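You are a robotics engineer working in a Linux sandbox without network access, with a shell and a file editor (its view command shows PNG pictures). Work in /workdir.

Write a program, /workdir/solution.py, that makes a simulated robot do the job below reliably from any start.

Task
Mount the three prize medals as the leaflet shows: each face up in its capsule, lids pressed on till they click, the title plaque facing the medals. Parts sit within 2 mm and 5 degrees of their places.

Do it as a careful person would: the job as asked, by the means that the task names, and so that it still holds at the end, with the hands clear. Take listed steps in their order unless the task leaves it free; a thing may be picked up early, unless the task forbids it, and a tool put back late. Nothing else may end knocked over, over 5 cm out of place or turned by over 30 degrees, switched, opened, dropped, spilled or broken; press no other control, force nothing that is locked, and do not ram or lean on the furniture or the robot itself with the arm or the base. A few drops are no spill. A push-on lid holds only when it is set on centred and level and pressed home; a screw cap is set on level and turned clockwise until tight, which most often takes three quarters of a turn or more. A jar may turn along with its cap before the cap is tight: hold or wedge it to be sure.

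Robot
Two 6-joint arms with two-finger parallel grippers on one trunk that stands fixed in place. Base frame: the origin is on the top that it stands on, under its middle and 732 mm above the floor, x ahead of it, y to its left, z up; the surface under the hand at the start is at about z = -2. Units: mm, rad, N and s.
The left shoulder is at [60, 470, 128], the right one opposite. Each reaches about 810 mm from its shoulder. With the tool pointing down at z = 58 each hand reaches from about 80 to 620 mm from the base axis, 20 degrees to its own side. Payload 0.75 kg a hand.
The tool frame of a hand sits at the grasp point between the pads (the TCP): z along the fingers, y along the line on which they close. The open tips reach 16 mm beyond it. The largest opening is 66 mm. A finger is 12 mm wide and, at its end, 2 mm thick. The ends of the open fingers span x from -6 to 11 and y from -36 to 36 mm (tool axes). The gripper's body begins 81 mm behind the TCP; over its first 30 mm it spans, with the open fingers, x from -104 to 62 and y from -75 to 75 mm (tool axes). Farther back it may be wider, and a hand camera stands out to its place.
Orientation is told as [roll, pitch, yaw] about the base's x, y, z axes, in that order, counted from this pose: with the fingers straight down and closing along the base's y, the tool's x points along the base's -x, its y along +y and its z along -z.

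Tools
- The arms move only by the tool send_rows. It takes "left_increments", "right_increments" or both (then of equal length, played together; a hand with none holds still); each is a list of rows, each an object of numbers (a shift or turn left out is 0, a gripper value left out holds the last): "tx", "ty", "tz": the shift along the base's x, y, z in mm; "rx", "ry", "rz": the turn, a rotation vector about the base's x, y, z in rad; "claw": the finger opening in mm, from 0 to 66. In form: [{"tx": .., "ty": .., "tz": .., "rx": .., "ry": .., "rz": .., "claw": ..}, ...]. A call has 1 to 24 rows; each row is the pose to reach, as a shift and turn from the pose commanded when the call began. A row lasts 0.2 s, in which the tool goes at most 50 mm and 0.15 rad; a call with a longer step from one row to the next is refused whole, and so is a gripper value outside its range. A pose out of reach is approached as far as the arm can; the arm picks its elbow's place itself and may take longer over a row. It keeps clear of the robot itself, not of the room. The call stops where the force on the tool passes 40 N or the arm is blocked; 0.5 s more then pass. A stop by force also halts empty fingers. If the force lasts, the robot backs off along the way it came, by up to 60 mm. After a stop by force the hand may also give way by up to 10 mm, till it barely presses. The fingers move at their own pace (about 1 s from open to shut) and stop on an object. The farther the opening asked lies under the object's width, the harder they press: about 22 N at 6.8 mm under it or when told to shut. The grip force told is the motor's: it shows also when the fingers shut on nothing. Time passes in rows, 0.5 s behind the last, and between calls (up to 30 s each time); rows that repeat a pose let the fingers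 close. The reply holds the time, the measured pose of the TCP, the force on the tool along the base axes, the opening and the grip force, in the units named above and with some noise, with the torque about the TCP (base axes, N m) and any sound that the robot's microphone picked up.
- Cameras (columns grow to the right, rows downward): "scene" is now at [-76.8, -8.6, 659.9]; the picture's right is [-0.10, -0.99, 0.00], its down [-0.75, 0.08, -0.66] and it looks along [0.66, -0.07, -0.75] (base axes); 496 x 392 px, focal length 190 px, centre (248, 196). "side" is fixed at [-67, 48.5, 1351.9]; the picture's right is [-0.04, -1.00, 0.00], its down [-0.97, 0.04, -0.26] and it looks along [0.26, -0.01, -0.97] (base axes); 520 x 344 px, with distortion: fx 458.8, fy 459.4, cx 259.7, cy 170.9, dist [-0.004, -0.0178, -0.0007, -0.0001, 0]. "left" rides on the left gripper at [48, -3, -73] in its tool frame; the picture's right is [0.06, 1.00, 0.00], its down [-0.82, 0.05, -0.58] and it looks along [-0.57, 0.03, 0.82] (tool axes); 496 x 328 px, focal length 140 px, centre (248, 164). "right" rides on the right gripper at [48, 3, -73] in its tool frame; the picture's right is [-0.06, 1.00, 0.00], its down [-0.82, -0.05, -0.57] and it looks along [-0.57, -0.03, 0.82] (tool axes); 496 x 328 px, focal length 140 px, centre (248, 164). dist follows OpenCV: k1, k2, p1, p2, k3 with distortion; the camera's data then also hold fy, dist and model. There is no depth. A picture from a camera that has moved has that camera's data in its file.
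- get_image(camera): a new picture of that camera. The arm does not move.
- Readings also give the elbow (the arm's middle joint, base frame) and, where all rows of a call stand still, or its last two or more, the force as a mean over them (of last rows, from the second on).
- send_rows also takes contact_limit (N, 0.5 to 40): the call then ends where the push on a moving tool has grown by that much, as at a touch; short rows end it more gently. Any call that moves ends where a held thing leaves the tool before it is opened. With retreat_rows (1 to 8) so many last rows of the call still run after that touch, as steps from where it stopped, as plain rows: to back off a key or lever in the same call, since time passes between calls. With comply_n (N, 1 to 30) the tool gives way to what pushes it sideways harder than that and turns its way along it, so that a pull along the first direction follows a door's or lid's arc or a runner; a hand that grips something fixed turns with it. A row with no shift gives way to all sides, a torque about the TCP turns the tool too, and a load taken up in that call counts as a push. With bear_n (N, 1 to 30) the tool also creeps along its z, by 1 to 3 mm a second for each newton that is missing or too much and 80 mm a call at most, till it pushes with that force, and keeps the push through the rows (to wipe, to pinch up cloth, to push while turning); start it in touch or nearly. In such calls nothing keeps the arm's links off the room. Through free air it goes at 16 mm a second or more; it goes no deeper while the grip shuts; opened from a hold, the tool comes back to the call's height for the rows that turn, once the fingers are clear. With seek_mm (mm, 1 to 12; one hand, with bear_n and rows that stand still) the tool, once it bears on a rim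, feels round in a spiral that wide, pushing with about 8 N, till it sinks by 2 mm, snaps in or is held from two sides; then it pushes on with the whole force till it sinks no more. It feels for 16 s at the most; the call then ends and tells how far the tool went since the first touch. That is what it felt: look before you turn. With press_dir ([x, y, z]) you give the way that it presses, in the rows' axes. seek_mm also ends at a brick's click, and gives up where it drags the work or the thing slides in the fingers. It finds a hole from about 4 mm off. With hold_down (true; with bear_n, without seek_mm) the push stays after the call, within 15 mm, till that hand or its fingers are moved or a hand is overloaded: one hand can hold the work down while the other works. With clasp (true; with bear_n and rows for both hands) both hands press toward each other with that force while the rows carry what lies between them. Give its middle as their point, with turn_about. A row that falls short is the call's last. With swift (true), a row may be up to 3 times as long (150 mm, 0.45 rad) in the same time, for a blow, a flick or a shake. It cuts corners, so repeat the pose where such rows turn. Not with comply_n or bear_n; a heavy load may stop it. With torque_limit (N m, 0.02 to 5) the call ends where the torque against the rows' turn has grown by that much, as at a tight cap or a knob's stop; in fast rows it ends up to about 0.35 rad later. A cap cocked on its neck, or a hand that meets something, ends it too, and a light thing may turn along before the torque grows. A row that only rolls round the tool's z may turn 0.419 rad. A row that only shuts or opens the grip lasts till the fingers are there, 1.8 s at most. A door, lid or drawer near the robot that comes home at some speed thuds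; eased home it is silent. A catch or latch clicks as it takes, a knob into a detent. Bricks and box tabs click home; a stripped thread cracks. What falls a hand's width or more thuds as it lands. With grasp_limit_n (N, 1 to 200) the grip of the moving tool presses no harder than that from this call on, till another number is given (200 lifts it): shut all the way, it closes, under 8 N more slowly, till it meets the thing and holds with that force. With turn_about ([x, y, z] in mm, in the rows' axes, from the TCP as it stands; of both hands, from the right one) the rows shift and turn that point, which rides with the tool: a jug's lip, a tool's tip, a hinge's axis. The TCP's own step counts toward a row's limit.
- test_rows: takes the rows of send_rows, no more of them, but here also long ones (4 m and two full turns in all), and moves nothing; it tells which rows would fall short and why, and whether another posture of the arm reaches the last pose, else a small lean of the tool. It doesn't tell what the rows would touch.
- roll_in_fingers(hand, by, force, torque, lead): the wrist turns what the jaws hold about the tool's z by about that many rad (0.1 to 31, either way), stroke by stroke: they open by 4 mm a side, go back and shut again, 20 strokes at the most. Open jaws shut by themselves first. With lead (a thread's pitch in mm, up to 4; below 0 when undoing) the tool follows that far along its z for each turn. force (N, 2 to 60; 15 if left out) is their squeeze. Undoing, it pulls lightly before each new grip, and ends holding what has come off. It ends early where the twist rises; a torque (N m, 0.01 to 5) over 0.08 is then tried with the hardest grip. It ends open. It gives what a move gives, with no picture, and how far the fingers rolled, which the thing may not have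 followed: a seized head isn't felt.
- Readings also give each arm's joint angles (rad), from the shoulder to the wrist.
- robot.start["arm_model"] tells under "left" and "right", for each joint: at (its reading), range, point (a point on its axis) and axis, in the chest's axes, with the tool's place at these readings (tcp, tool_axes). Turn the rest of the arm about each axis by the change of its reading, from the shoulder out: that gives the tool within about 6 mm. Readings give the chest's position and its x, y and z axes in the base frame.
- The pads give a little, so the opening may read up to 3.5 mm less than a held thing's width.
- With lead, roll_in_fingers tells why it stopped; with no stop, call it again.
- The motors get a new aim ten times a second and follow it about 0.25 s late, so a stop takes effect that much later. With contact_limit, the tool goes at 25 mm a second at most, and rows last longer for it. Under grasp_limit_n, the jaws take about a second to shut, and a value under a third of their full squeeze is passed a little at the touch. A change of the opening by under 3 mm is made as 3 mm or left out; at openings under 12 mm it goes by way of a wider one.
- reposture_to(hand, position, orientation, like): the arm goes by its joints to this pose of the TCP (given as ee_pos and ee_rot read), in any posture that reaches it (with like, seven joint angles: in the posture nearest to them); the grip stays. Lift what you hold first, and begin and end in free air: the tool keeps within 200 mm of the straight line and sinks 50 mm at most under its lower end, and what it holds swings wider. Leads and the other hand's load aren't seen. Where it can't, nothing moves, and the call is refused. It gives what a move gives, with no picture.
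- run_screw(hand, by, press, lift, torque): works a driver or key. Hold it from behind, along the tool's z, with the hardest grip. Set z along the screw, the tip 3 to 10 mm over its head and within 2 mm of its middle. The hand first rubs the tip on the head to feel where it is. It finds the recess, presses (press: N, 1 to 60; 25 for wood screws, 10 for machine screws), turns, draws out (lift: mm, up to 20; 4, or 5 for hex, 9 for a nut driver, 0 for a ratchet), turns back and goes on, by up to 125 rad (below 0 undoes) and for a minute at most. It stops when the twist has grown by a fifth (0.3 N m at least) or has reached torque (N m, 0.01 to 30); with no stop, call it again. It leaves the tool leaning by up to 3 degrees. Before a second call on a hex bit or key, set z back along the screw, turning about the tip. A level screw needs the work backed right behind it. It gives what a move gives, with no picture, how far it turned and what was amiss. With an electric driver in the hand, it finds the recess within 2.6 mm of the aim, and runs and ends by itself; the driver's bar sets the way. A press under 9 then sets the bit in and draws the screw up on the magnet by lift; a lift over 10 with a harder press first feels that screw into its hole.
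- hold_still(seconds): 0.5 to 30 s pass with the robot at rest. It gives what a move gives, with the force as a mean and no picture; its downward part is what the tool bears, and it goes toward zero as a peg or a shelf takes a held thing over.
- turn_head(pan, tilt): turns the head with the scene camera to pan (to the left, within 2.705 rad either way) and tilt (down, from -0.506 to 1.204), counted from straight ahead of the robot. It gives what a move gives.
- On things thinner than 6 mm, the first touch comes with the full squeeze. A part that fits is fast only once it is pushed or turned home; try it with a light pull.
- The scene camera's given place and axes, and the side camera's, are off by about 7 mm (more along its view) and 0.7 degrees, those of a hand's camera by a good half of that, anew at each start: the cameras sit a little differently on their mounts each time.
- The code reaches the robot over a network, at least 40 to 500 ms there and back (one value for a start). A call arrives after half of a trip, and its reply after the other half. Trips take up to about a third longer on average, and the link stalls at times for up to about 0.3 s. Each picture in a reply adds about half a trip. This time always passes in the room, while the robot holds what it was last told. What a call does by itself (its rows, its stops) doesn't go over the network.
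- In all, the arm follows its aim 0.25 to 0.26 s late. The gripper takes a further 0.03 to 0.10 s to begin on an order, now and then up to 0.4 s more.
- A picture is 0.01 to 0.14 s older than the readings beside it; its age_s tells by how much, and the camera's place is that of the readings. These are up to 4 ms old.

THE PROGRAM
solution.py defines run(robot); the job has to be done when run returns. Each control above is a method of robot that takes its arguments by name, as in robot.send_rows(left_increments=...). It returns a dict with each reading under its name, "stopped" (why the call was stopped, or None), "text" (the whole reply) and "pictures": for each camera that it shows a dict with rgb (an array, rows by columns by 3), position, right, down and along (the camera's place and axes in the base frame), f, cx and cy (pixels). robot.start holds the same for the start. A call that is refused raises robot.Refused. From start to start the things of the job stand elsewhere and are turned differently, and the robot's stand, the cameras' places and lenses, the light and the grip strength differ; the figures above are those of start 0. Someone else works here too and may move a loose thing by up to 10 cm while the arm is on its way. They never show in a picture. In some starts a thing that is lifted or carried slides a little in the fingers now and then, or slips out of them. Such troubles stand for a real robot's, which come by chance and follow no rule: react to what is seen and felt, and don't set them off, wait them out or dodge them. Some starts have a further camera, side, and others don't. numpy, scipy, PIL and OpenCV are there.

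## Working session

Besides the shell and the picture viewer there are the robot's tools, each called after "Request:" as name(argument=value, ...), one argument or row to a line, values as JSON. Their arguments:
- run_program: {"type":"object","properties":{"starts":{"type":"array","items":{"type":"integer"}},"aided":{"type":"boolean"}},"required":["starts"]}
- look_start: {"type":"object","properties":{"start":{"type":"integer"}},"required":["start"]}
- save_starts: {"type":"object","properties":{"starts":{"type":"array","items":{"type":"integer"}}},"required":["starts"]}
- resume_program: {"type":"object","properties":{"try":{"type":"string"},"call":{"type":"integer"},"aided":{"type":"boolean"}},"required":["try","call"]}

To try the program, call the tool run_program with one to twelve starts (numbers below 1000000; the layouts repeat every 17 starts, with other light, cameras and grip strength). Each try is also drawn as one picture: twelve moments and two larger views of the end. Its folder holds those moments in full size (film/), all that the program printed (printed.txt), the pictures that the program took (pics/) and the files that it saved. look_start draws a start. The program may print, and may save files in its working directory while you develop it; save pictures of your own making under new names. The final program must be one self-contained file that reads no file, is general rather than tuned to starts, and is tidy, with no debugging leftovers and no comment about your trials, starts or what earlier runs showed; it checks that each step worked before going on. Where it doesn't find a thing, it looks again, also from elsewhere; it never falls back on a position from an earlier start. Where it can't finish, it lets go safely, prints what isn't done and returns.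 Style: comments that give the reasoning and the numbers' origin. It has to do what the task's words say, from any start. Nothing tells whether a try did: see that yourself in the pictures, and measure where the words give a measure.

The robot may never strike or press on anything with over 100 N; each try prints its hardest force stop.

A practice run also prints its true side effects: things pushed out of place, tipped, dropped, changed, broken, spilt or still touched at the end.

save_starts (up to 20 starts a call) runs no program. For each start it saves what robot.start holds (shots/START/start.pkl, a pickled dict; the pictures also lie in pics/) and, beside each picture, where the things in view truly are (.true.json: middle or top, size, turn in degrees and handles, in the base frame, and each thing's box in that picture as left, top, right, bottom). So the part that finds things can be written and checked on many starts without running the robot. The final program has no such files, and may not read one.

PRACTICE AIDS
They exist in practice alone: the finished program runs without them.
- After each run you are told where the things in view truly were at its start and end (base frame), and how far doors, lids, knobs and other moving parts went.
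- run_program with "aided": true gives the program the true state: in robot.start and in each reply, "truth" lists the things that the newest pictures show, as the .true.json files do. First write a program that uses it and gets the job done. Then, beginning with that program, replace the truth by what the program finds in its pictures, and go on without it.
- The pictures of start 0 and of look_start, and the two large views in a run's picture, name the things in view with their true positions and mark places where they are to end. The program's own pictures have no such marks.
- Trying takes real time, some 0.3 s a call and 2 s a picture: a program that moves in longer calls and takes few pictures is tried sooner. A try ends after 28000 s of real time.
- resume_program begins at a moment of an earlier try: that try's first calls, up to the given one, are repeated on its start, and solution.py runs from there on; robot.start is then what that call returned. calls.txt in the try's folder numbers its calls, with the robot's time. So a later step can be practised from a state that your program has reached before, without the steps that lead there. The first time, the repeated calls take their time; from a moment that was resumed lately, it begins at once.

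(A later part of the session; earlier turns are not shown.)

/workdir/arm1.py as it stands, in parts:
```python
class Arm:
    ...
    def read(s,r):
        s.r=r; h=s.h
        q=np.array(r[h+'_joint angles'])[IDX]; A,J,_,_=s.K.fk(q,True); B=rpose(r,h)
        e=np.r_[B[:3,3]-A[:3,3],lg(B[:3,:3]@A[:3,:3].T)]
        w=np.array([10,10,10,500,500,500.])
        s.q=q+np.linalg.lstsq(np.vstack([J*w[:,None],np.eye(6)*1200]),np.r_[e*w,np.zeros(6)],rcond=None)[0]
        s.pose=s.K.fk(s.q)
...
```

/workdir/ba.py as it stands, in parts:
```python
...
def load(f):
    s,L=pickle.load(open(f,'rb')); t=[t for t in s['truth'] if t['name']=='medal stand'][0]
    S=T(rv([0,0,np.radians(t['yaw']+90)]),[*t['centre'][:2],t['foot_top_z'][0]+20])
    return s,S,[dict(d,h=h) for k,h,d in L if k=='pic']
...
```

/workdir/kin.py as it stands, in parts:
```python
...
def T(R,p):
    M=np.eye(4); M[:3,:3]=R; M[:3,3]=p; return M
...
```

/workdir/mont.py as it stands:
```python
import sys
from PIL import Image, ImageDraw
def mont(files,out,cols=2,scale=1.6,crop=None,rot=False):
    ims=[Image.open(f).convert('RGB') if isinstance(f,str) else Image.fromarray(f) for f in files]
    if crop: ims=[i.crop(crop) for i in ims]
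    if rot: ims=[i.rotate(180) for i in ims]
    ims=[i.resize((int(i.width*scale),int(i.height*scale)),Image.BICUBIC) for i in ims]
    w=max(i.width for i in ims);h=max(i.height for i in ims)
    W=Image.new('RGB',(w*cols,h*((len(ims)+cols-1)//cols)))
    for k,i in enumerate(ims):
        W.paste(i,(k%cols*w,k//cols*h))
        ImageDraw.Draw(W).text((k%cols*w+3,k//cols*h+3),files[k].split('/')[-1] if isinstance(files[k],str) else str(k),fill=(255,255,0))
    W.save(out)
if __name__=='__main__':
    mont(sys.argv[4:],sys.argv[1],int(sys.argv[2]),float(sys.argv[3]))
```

```bash
cd /workdir
cat > p1_geom.py <<'E'
import cv2
import numpy as np
from scipy.ndimage import gaussian_filter1d, map_coordinates
from scipy.spatial.transform import Rotation

UP = np.array([0.0, 0.0, 1.0])
DOWN = np.diag([-1.0, 1.0, -1.0])  # the tool's axes at roll = pitch = yaw = 0
inv, norm = np.linalg.inv, np.linalg.norm


def turn(vector):
    return cv2.Rodrigues(np.asarray(vector, float))[0]


def turn_vector(matrix):
    return Rotation.from_matrix(matrix).as_rotvec()


def pose(rotation=np.eye(3), position=(0, 0, 0)):
    result = np.eye(4)
    result[:3, :3], result[:3, 3] = rotation, position
    return result


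def nudge(x):
    """A small motion from three shifts and a rotation vector."""
    return pose(turn(x[3:6]), x[:3])


def gap(a, b):
    """Shift and rotation vector from pose a to pose b, in their common frame."""
    return np.r_[b[:3, 3] - a[:3, 3], turn_vector(b[:3, :3] @ a[:3, :3].T)]


def shifted(a, shift):
    return pose(a[:3, :3], a[:3, 3] + shift)


def apply(a, points):
    return np.asarray(points, float) @ a[:3, :3].T + a[:3, 3]


def unit(vector):
    return vector / (norm(vector, axis=-1, keepdims=True) + 1e-12)


def wrap(angle):
    return (angle + np.pi) % (2 * np.pi) - np.pi


class Kinematics:
    """The arm's joint model as robot.start gives it (its third joint is a dummy)."""

    JOINTS = [0, 1, 3, 4, 5, 6]

    def __init__(self, start, side):
        model, chest = start["arm_model"][side], np.array(start["chest position"])
        self.zero = np.array(model["at"])[self.JOINTS]
        self.limits = np.array(model["range"])[self.JOINTS]
        self.points = np.array(model["point"])[self.JOINTS] + chest
        self.axes = unit(np.array(model["axis"])[self.JOINTS])
        self.tool = pose(turn(turn_vector(np.array(model["tool_axes"]).T)), model["tcp"] + chest)

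    def chain(self, q):
        """The tool's pose, and a point on each joint's axis and its direction."""
        link, points, axes = np.eye(4), [], []
        for point, axis, angle in zip(self.points, self.axes, q - self.zero):
            points.append(apply(link, point))
            axes.append(link[:3, :3] @ axis)
            rotation = turn(axis * angle)
            link = link @ pose(rotation, point - rotation @ point)
        return link @ self.tool, np.array(points), np.array(axes)

    def forward(self, q):
        return self.chain(q)[0]

    def jacobian(self, q):
        tool, points, axes = self.chain(q)
        return tool, np.vstack([np.cross(axes, tool[:3, 3] - points).T, axes.T])

    def inverse(self, target, q):
        """Joint angles near q for a pose, or None where there are none."""
        for _ in range(40):
            tool, jacobian = self.jacobian(q)
            step = np.linalg.lstsq(jacobian, gap(tool, target), rcond=None)[0]
            q = q + step * min(1.0, 0.3 / (abs(step).max() + 1e-12))
            if abs(step).max() < 1e-6:
                return q
        return None


E
cat > p2_vision.py <<'E'
# Weights on log R, G, B that rise across an edge toward the named side. Differences
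# of logarithms do not depend on exposure or colour cast.
BLUE, GREEN = (-0.5, -0.5, 1.0), (-1.0, 1.0, 0.0)
LIGHT, DARK = (0.3, 0.2, 0.5), (-0.3, -0.4, -0.3)


class View:
    """A picture, and its camera's pose in the frame in which things are sought."""

    def __init__(self, picture):
        self.rgb = picture["rgb"].astype(np.float32)
        self.f = picture["f"]
        self.centre = np.array([picture["cx"], picture["cy"]]) - 0.5
        axes = np.array([picture["right"], picture["down"], picture["along"]]).T
        self.camera = pose(turn(turn_vector(axes)), picture["position"])
        self.clear = np.zeros(self.rgb.shape[:2], np.uint8)
        self.clear[3:-3, 3:-3] = 1

    def pixels(self, points):
        """Pixels of points that are given in the camera's frame."""
        return self.centre + self.f * points[..., :2] / np.maximum(points[..., 2:], 1.0)

    def project(self, points):
        return self.pixels(apply(inv(self.camera), points))

    def sample(self, pixels, image=None, order=1):
        image = self.rgb if image is None else image
        grid = pixels.reshape(len(pixels), -1, 2).astype(np.float32)
        values = cv2.remap(image, grid, None, order, borderMode=cv2.BORDER_REPLICATE)
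        return values.reshape(pixels.shape[:-1] + image.shape[2:])

    def sees(self, pixels):
        return self.sample(np.clip(pixels, -9, 9999), self.clear, cv2.INTER_NEAREST) > 0

    def hide(self, pixels, margin=3):
        """Mark the convex hull of these pixels as covered."""
        hull = cv2.convexHull(np.clip(pixels, -3000, 3000).round().astype(np.int32))
        cv2.fillConvexPoly(self.clear, hull, 0)
        cv2.polylines(self.clear, [hull], True, 0, 2 * margin)

    def find_edges(self, pixels, normals, signals, reach):
        """Offset along each normal of the best rising edge within reach, and its strength."""
        steps = np.arange(-reach - 3, reach + 3.01, 0.25)
        colours = self.sample(pixels[:, None] + normals[:, None] * steps[:, None], order=cv2.INTER_CUBIC)
        colours = np.maximum(colours, 0)
        rise = (gaussian_filter1d(colours, 2.5, axis=1, order=1) * 4
                / (gaussian_filter1d(colours, 6, axis=1) + 10))
        rise = (rise * signals[:, None]).sum(2)
        peaks = np.zeros_like(rise)
        peaks[:, 1:-1] = (rise[:, 1:-1] > rise[:, :-2]) & (rise[:, 1:-1] >= rise[:, 2:])
        score = rise * peaks * np.maximum(1 - 0.6 * (steps / reach) ** 2, 0) * (abs(steps) <= reach)
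        best, rows = np.clip(score.argmax(1), 1, len(steps) - 2), np.arange(len(pixels))
        before, peak, after = (rise[rows, best + k] for k in (-1, 0, 1))
        offset = steps[best] + 0.125 * (after - before) / np.maximum(2 * peak - before - after, 1e-9)
        return offset, np.where(score[rows, best] > 0, peak, 0)


# An outline is an array with a row for each point: position, tangent and the signal
# that is higher on the tangent's left, as seen from the camera.
def line(a, b, signal, count):
    a, b = np.array(a, float), np.array(b, float)
    along = (np.arange(count)[:, None] + 0.5) / count
    return np.hstack([a + (b - a) * along, np.tile(np.r_[unit(b - a), signal], (count, 1))])


def rectangle(x0, x1, y0, y1, z, signal, spacing):
    corners = np.array([(x0, y0, z), (x1, y0, z), (x1, y1, z), (x0, y1, z)], float)
    return np.vstack([line(a, b, signal, max(int(norm(b - a) / spacing), 2))
                      for a, b in zip(corners, np.roll(corners, -1, 0))])


def circle(centre, radius, near_z, far_z, eye, signal, count=48):
    """A cylinder's outline: at near_z where its outside faces the eye, else at far_z."""
    angles = np.arange(count) * 2 * np.pi / count
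    out = np.c_[np.cos(angles), np.sin(angles), np.zeros(count)]
    points = np.r_[centre, 0] + radius * out
    points[:, 2] = np.where(((eye - points) * out).sum(1) > 0, near_z, far_z)
    return np.hstack([points, np.cross(UP, out), np.tile(signal, (count, 1))])


class Fit:
    """Gauss-Newton fit of an outline to the edges in one or more views.

    place(x, view) is the outline's pose in the camera's frame for the parameters x,
    outline(eye) its rows as seen from there, prior the covariance of x about zero,
    and reaches are the shrinking search widths in pixels.
    """

    SIGMA = 0.5  # px; neighbouring points share their errors, so over twice the scatter
    WEAKEST = 0.025  # an edge's least rise in log intensity per pixel

    def __init__(self, views, outline, place, prior, reaches):
        self.x, self.covariance = np.zeros(len(prior)), prior
        self.seen, self.hits, self.share = 0, 0, 0.0
        information = inv(prior)
        for reach in reaches:
            rows = [self.linearise(view, outline, place, reach) for view in views]
            jacobian, offset, strength = (np.concatenate(part) for part in zip(*rows))
            if len(offset) < 8:
                self.seen, self.hits, self.share = len(offset), 0, 0.0
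                return
            found, step = strength > self.WEAKEST, np.zeros(len(self.x))
            for width in np.array([1, 0.5, 0.25, 0.25]) * max(reach, 2.4):
                weight = found / (1 + ((offset - jacobian @ step) / width) ** 2) ** 2
                weighted = jacobian.T * weight / max(self.SIGMA, reach / 5) ** 2
                self.covariance = inv(information + weighted @ jacobian)
                step = self.covariance @ (weighted @ offset - information @ self.x)
            self.x = self.x + step
            self.residual = offset - jacobian @ step
            self.good = found & (abs(self.residual) < 0.8)
            self.seen, self.hits, self.share = len(offset), int(self.good.sum()), float(self.good.mean())
            self.strength = float(np.median(strength * self.good))

    def linearise(self, view, outline, place, reach):
        placed = place(self.x, view)
        rows = outline(inv(placed)[:3, 3])
        points = apply(placed, rows[:, :3])
        visible = view.sees(view.pixels(points)) & (points[:, 2] > 15)
        if not visible.any():
            return np.zeros((0, len(self.x))), np.zeros(0), np.zeros(0)
        rows = rows[visible]
        pixels = view.pixels(points[visible])
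        tangents = unit(view.pixels(apply(placed, rows[:, :3] + 0.1 * rows[:, 3:6])) - pixels)
        normals = np.c_[tangents[:, 1], -tangents[:, 0]]
        jacobian = [((view.pixels(apply(place(self.x + d, view), rows[:, :3])) - pixels) * normals).sum(1)
                    for d in np.eye(len(self.x)) * 1e-5]
        return (np.array(jacobian).T * 1e5, *view.find_edges(pixels, normals, rows[:, 6:], reach))


E
cat > dev.py <<'E'
import pickle,glob,sys
for f in ('p1_geom.py','p2_vision.py'): exec(open(f).read())
from mont import mont
from scipy.optimize import least_squares
np.set_printoptions(precision=2,suppress=True,linewidth=170)
TAB=pickle.load(open('tab.pkl','rb'))
def rpose(r,h): return pose(Rotation.from_euler('xyz',r[h+'_ee_rot']).as_matrix()@DOWN,r[h+'_ee_pos'])
def layout(f): return TAB[int(f.split('start')[1].split('/')[0])%17]
def standpose(T):
    m=np.array([T[k+' prize medal']['centre'] for k in('gold','silver','bronze')]); p=np.array(T['title plaque']['centre'])
    yaw=np.radians(T['title plaque']['yaw']+90); R=turn([0,0,yaw])
    return pose(R,m.mean(0)-R@[110,5/3,11.4])
def draw(view,sets,box=None,k=3):
    im=view.rgb.astype(np.uint8); x0,y0,x1,y1=box or (0,0,496,328)
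    im=cv2.warpAffine(im,np.array([[k,0,(-x0+.5)*k-.5],[0,k,(-y0+.5)*k-.5]],float),(int((x1-x0)*k),int((y1-y0)*k)),flags=cv2.INTER_CUBIC)
    for uv,c in zip(sets,[(255,255,0),(0,255,255),(255,0,255),(255,0,0)]*9):
        for u in uv:
            if abs(u).max()<2e3: cv2.circle(im,tuple(np.round(((u-[x0,y0]+.5)*k-.5)*16).astype(int).tolist()),14,c,-1,cv2.LINE_AA,4)
    return im
E
cat > ba2.py <<'E'
exec(open('dev.py').read())
G=dict(hy=114.4,x0=-46.3,x1=27.3,sx=-10.4,y0=76,y2=-78,r0=19.8,r1=26.7,r2=23.3,fz=14.6,tz=20,bx0=-78.3,bx1=167.3,by=307.2)
def outl(g):
    return lambda eye:np.vstack([rectangle(g['x0'],g['x1'],-g['hy'],g['hy'],g['tz'],BLUE,6),rectangle(g['bx0'],g['bx1'],-g['by'],g['by'],0,GREEN,12)]+
      [circle((g['sx'],y),g[f'r{i}'],g['tz'],g['fz'],eye,-np.array(BLUE)) for i,y in enumerate((g['y0'],0,g['y2']))])
def mk(d):
    v=View(d['p']); v.hide(np.array([[0,165],[215,125],[215,250],[150,328],[0,328]])); v.hide(np.array([[496,165],[285,125],[285,250],[350,328],[496,328]]))
    if d['r'][d['h']+'_gripper_width']<60: v.hide(np.array([[100,170],[250,120],[400,170],[400,328],[100,328]]))
    return v
if __name__=='__main__':
  V=[]
  for f in glob.glob('runs/00[79]*/log.pkl'):
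    s,L=pickle.load(open(f,'rb')); S=standpose(layout(f))
    for k,h,d in L:
        if k!='pic': continue
        d=dict(d,h=h,f=f,S=S); v=mk(d); C=inv(S)@v.camera; 
        for it in range(2):
            F=Fit([v],outl(G),lambda x,v:inv(C@nudge(x)),np.diag([10,10,10,.07,.07,.07])**2,(25,15,8,4,2,2)); C=C@nudge(F.x)
        d.update(C=C,F=(F.hits,F.share,F.covariance)); V.append(d)
  U=[d for d in V if d['F'][0]>120 and d['F'][1]>.6]; print(len(V),len(U))
  g=dict(G); keys=[k for k in g if k not in('y2','sx')]
  for it in range(6):
    A=[];b=[]
    for d in U:
        v=mk(d); C=d['C']; F=Fit([v],outl(g),lambda x,v:inv(C@nudge(x)),np.diag([10,10,10,.07,.07,.07])**2,(2,)); d['C']=C=C@nudge(F.x); d['F']=(F.hits,F.share,F.covariance)
        n=len(keys); v.camera=C; rows=outl(g)(C[:3,3]); px=v.project(rows[:,:3]); ok=v.sees(px)&(apply(inv(C),rows[:,:3])[:,2]>15)
        t=unit(v.project(rows[:,:3]+.1*rows[:,3:6])-px); nn=np.c_[t[:,1],-t[:,0]]
        off,st=v.find_edges(px[ok],nn[ok],rows[ok,6:],2)
        def D(gg,CC):
            r=outl(gg)(C[:3,3])
            if len(r)!=len(rows): return np.zeros(ok.sum())
            return ((v.pixels(apply(inv(CC),r[:,:3]))-px)*nn).sum(1)[ok]*1e4
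        Jc=np.array([D(g,C@nudge(e*1e-4)) for e in np.eye(6)]).T; Jg=np.array([D({**g,k:g[k]+1e-4},C) for k in keys]).T
        w=(st>.03)/(1+(off/.6)**2); Jc*=w[:,None]; Jg*=w[:,None]; Q=np.eye(len(w))-Jc@np.linalg.pinv(Jc); A.append(Q@Jg); b.append(Q@(off*w)); d['med']=np.median(abs(off))
    dx=np.linalg.lstsq(np.vstack(A),np.concatenate(b),rcond=None)[0]
    for k,x in zip(keys,dx): g[k]+=x
  print({k:round(float(v),2) for k,v in g.items()},np.median([d['med'] for d in U]))
  # arm model per run/hand, with a common scale
  MO={}
  for f in sorted({d['f'] for d in U}):
    s=pickle.load(open(f,'rb'))[0]
    for h in('left','right'):
        W=[d for d in U if d['f']==f and d['h']==h]; K=Kinematics(s,h)
        M=inv(rpose(s,h))@View(s['pictures'][h]).camera
        for d in W: d['qp']=K.inverse(View(d['p']).camera@inv(M),d['q']); d['L']=np.linalg.cholesky(inv(d['F'][2]+np.diag([.3,.3,.3,.003,.003,.002])**2)).T
        sig=np.array([.01,.015,.015,.04,.04,.07]+[4,4,8]+[.008]*3+[1,1,2,.008,.02])
        def err(z):
            x=z*sig; o=[]
            for d in W:
                Cp=inv(d['S']@pose(turn([0,0,x[15]]),x[12:15]))@K.forward(d['qp']+x[:6])@M@nudge(x[6:12]); Cm=d['C'].copy(); Cm[:3,3]*=1+x[16]
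                E=inv(Cm)@Cp; o.append(d['L']@np.r_[E[:3,3],turn_vector(E[:3,:3])])
            return np.r_[np.ravel(o),z]
        r=least_squares(err,np.zeros(17)); x=r.x*sig; sd=np.sqrt(np.diag(inv(r.jac.T@r.jac)))*sig
        print(f[5:16],h,len(W),'rms %.2f'%r.fun.std(),x[:6]*57.3,x[6:9],'+-',sd[6:9],'scale %.4f+-%.4f'%(x[16],sd[16]))
        MO[f,h]=(M@nudge(x[6:12]),sd[6:12],M)
  pickle.dump((g,V,MO),open('ba2.pkl','wb'))
E
time python3 ba2.py
```

```text
177 103
{'hy': 114.77, 'x0': -46.2, 'x1': 28.05, 'sx': -10.4, 'y0': 76.19, 'y2': -78.0, 'r0': 19.48, 'r1': 26.4, 'r2': 22.94, 'fz': 17.93, 'tz': 21.79, 'bx0': -78.9, 'bx1': 170.07, 'by': 310.77} 0.24245809912044403
007_start0/ left 14 rms 0.81 [-0.09  0.76 -0.37 -1.03  1.56  3.89] [-1.14 -1.56  5.32] +- [0.42 0.37 0.58] scale -0.0021+-0.0027
007_start0/ right 23 rms 0.71 [-0.23  0.44 -0.48 -0.67  1.88  3.62] [-0.54  0.21 -3.19] +- [0.43 0.3  0.57] scale 0.0011+-0.0017
007_start3/ left 15 rms 1.30 [ 0.35  0.44 -0.14 -2.32  1.52  4.33] [ -0.94  -3.87 -10.2 ] +- [0.5  0.39 0.61] scale -0.0036+-0.0025
007_start3/ right 24 rms 1.32 [ 0.14  0.62 -0.55 -1.64  1.45 -2.08] [  3.13  -1.99 -12.53] +- [0.48 0.37 0.62] scale -0.0001+-0.0018
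009_start1/ left 6 rms 1.65 [-0.   -0.72  0.62 -0.73 -0.28 -1.7 ] [ 1.53 -1.71 -6.69] +- [0.59 1.   1.59] scale 0.0120+-0.0019
009_start1/ right 7 rms 2.39 [-1.53 -1.5   0.23  3.99  0.57 -1.64] [-0.56  1.64 12.49] +- [0.53 1.08 1.71] scale 0.0137+-0.0016
009_start15 left 4 rms 1.01 [ 0.01 -0.35 -0.21 -0.51  0.42 -0.4 ] [-2.95 -1.3   7.13] +- [0.96 1.26 2.71] scale 0.0061+-0.0030
009_start15 right 3 rms 1.79 [ 1.31 -1.34  1.25 -1.07 -1.72  1.43] [0.58 3.31 4.25] +- [1.97 1.53 3.37] scale 0.0032+-0.0050
009_start9/ left 4 rms 1.86 [-1.02 -0.48 -1.03 -0.28  4.63  1.03] [ 0.56 -5.73  1.08] +- [0.86 1.23 2.62] scale 0.0100+-0.0031
009_start9/ right 3 rms 1.09 [-0.66 -0.53  0.16  1.02  2.28  1.59] [-4.19  7.76  2.87] +- [1.91 1.53 3.41] scale 0.0014+-0.0051
real	0m19.961s
user	0m25.208s
sys	0m0.559s
```

```bash
cd /workdir && ls && cat p1_geom.py && cat p2_vision.py
```

```text
arm0.py
arm1.py
ba.pkl
ba.py
ba2.pkl
ba2.py
dev.py
em.py
kin.py
mont.py
ov.py
p1_geom.py
p2_vision.py
pics
runs
shots
solution.py
start0
tab.pkl
tr.py
v
import cv2
import numpy as np
from scipy.ndimage import gaussian_filter1d, map_coordinates
from scipy.spatial.transform import Rotation

UP = np.array([0.0, 0.0, 1.0])
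DOWN = np.diag([-1.0, 1.0, -1.0])  # the tool's axes at roll = pitch = yaw = 0
inv, norm = np.linalg.inv, np.linalg.norm


def turn(vector):
    return cv2.Rodrigues(np.asarray(vector, float))[0]


def turn_vector(matrix):
    return Rotation.from_matrix(matrix).as_rotvec()


def pose(rotation=np.eye(3), position=(0, 0, 0)):
    result = np.eye(4)
    result[:3, :3], result[:3, 3] = rotation, position
    return result


def nudge(x):
    """A small motion from three shifts and a rotation vector."""
    return pose(turn(x[3:6]), x[:3])


def gap(a, b):
    """Shift and rotation vector from pose a to pose b, in their common frame."""
    return np.r_[b[:3, 3] - a[:3, 3], turn_vector(b[:3, :3] @ a[:3, :3].T)]


def shifted(a, shift):
    return pose(a[:3, :3], a[:3, 3] + shift)


def apply(a, points):
    return np.asarray(points, float) @ a[:3, :3].T + a[:3, 3]


def unit(vector):
    return vector / (norm(vector, axis=-1, keepdims=True) + 1e-12)


def wrap(angle):
    return (angle + np.pi) % (2 * np.pi) - np.pi


class Kinematics:
    """The arm's joint model as robot.start gives it (its third joint is a dummy)."""

    JOINTS = [0, 1, 3, 4, 5, 6]

    def __init__(self, start, side):
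        model, chest = start["arm_model"][side], np.array(start["chest position"])
        self.zero = np.array(model["at"])[self.JOINTS]
        self.limits = np.array(model["range"])[self.JOINTS]
        self.points = np.array(model["point"])[self.JOINTS] + chest
        self.axes = unit(np.array(model["axis"])[self.JOINTS])
        self.tool = pose(turn(turn_vector(np.array(model["tool_axes"]).T)), model["tcp"] + chest)

    def chain(self, q):
        """The tool's pose, and a point on each joint's axis and its direction."""
        link, points, axes = np.eye(4), [], []
        for point, axis, angle in zip(self.points, self.axes, q - self.zero):
            points.append(apply(link, point))
            axes.append(link[:3, :3] @ axis)
            rotation = turn(axis * angle)
            link = link @ pose(rotation, point - rotation @ point)
        return link @ self.tool, np.array(points), np.array(axes)

    def forward(self, q):
        return self.chain(q)[0]

    def jacobian(self, q):
        tool, points, axes = self.chain(q)
        return tool, np.vstack([np.cross(axes, tool[:3, 3] - points).T, axes.T])

    def inverse(self, target, q):
        """Joint angles near q for a pose, or None where there are none."""
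        for _ in range(40):
            tool, jacobian = self.jacobian(q)
            step = np.linalg.lstsq(jacobian, gap(tool, target), rcond=None)[0]
            q = q + step * min(1.0, 0.3 / (abs(step).max() + 1e-12))
            if abs(step).max() < 1e-6:
                return q
        return None


# Weights on log R, G, B that rise across an edge toward the named side. Differences
# of logarithms do not depend on exposure or colour cast.
BLUE, GREEN = (-0.5, -0.5, 1.0), (-1.0, 1.0, 0.0)
LIGHT, DARK = (0.3, 0.2, 0.5), (-0.3, -0.4, -0.3)


class View:
    """A picture, and its camera's pose in the frame in which things are sought."""

    def __init__(self, picture):
        self.rgb = picture["rgb"].astype(np.float32)
        self.f = picture["f"]
        self.centre = np.array([picture["cx"], picture["cy"]]) - 0.5
        axes = np.array([picture["right"], picture["down"], picture["along"]]).T
        self.camera = pose(turn(turn_vector(axes)), picture["position"])
        self.clear = np.zeros(self.rgb.shape[:2], np.uint8)
        self.clear[3:-3, 3:-3] = 1

    def pixels(self, points):
        """Pixels of points that are given in the camera's frame."""
        return self.centre + self.f * points[..., :2] / np.maximum(points[..., 2:], 1.0)

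    def project(self, points):
        return self.pixels(apply(inv(self.camera), points))

    def sample(self, pixels, image=None, order=1):
        image = self.rgb if image is None else image
        grid = pixels.reshape(len(pixels), -1, 2).astype(np.float32)
        values = cv2.remap(image, grid, None, order, borderMode=cv2.BORDER_REPLICATE)
        return values.reshape(pixels.shape[:-1] + image.shape[2:])

    def sees(self, pixels):
        return self.sample(np.clip(pixels, -9, 9999), self.clear, cv2.INTER_NEAREST) > 0

    def hide(self, pixels, margin=3):
        """Mark the convex hull of these pixels as covered."""
        hull = cv2.convexHull(np.clip(pixels, -3000, 3000).round().astype(np.int32))
        cv2.fillConvexPoly(self.clear, hull, 0)
        cv2.polylines(self.clear, [hull], True, 0, 2 * margin)

    def find_edges(self, pixels, normals, signals, reach):
        """Offset along each normal of the best rising edge within reach, and its strength."""
        steps = np.arange(-reach - 3, reach + 3.01, 0.25)
        colours = self.sample(pixels[:, None] + normals[:, None] * steps[:, None], order=cv2.INTER_CUBIC)
        colours = np.maximum(colours, 0)
        rise = (gaussian_filter1d(colours, 2.5, axis=1, order=1) * 4
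                / (gaussian_filter1d(colours, 6, axis=1) + 10))
        rise = (rise * signals[:, None]).sum(2)
        peaks = np.zeros_like(rise)
        peaks[:, 1:-1] = (rise[:, 1:-1] > rise[:, :-2]) & (rise[:, 1:-1] >= rise[:, 2:])
        score = rise * peaks * np.maximum(1 - 0.6 * (steps / reach) ** 2, 0) * (abs(steps) <= reach)
        best, rows = np.clip(score.argmax(1), 1, len(steps) - 2), np.arange(len(pixels))
        before, peak, after = (rise[rows, best + k] for k in (-1, 0, 1))
        offset = steps[best] + 0.125 * (after - before) / np.maximum(2 * peak - before - after, 1e-9)
        return offset, np.where(score[rows, best] > 0, peak, 0)


# An outline is an array with a row for each point: position, tangent and the signal
# that is higher on the tangent's left, as seen from the camera.
def line(a, b, signal, count):
    a, b = np.array(a, float), np.array(b, float)
    along = (np.arange(count)[:, None] + 0.5) / count
    return np.hstack([a + (b - a) * along, np.tile(np.r_[unit(b - a), signal], (count, 1))])


def rectangle(x0, x1, y0, y1, z, signal, spacing):
    corners = np.array([(x0, y0, z), (x1, y0, z), (x1, y1, z), (x0, y1, z)], float)
    return np.vstack([line(a, b, signal, max(int(norm(b - a) / spacing), 2))
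                      for a, b in zip(corners, np.roll(corners, -1, 0))])


def circle(centre, radius, near_z, far_z, eye, signal, count=48):
    """A cylinder's outline: at near_z where its outside faces the eye, else at far_z."""
    angles = np.arange(count) * 2 * np.pi / count
    out = np.c_[np.cos(angles), np.sin(angles), np.zeros(count)]
    points = np.r_[centre, 0] + radius * out
    points[:, 2] = np.where(((eye - points) * out).sum(1) > 0, near_z, far_z)
    return np.hstack([points, np.cross(UP, out), np.tile(signal, (count, 1))])


class Fit:
    """Gauss-Newton fit of an outline to the edges in one or more views.

    place(x, view) is the outline's pose in the camera's frame for the parameters x,
    outline(eye) its rows as seen from there, prior the covariance of x about zero,
    and reaches are the shrinking search widths in pixels.
    """

    SIGMA = 0.5  # px; neighbouring points share their errors, so over twice the scatter
    WEAKEST = 0.025  # an edge's least rise in log intensity per pixel

    def __init__(self, views, outline, place, prior, reaches):
        self.x, self.covariance = np.zeros(len(prior)), prior
        self.seen, self.hits, self.share = 0, 0, 0.0
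        information = inv(prior)
        for reach in reaches:
            rows = [self.linearise(view, outline, place, reach) for view in views]
            jacobian, offset, strength = (np.concatenate(part) for part in zip(*rows))
            if len(offset) < 8:
                self.seen, self.hits, self.share = len(offset), 0, 0.0
                return
            found, step = strength > self.WEAKEST, np.zeros(len(self.x))
            for width in np.array([1, 0.5, 0.25, 0.25]) * max(reach, 2.4):
                weight = found / (1 + ((offset - jacobian @ step) / width) ** 2) ** 2
                weighted = jacobian.T * weight / max(self.SIGMA, reach / 5) ** 2
                self.covariance = inv(information + weighted @ jacobian)
                step = self.covariance @ (weighted @ offset - information @ self.x)
            self.x = self.x + step
            self.residual = offset - jacobian @ step
            self.good = found & (abs(self.residual) < 0.8)
            self.seen, self.hits, self.share = len(offset), int(self.good.sum()), float(self.good.mean())
            self.strength = float(np.median(strength * self.good))

    def linearise(self, view, outline, place, reach):
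        placed = place(self.x, view)
        rows = outline(inv(placed)[:3, 3])
        points = apply(placed, rows[:, :3])
        visible = view.sees(view.pixels(points)) & (points[:, 2] > 15)
        if not visible.any():
            return np.zeros((0, len(self.x))), np.zeros(0), np.zeros(0)
        rows = rows[visible]
        pixels = view.pixels(points[visible])
        tangents = unit(view.pixels(apply(placed, rows[:, :3] + 0.1 * rows[:, 3:6])) - pixels)
        normals = np.c_[tangents[:, 1], -tangents[:, 0]]
        jacobian = [((view.pixels(apply(place(self.x + d, view), rows[:, :3])) - pixels) * normals).sum(1)
                    for d in np.eye(len(self.x)) * 1e-5]
        return (np.array(jacobian).T * 1e5, *view.find_edges(pixels, normals, rows[:, 6:], reach))
```

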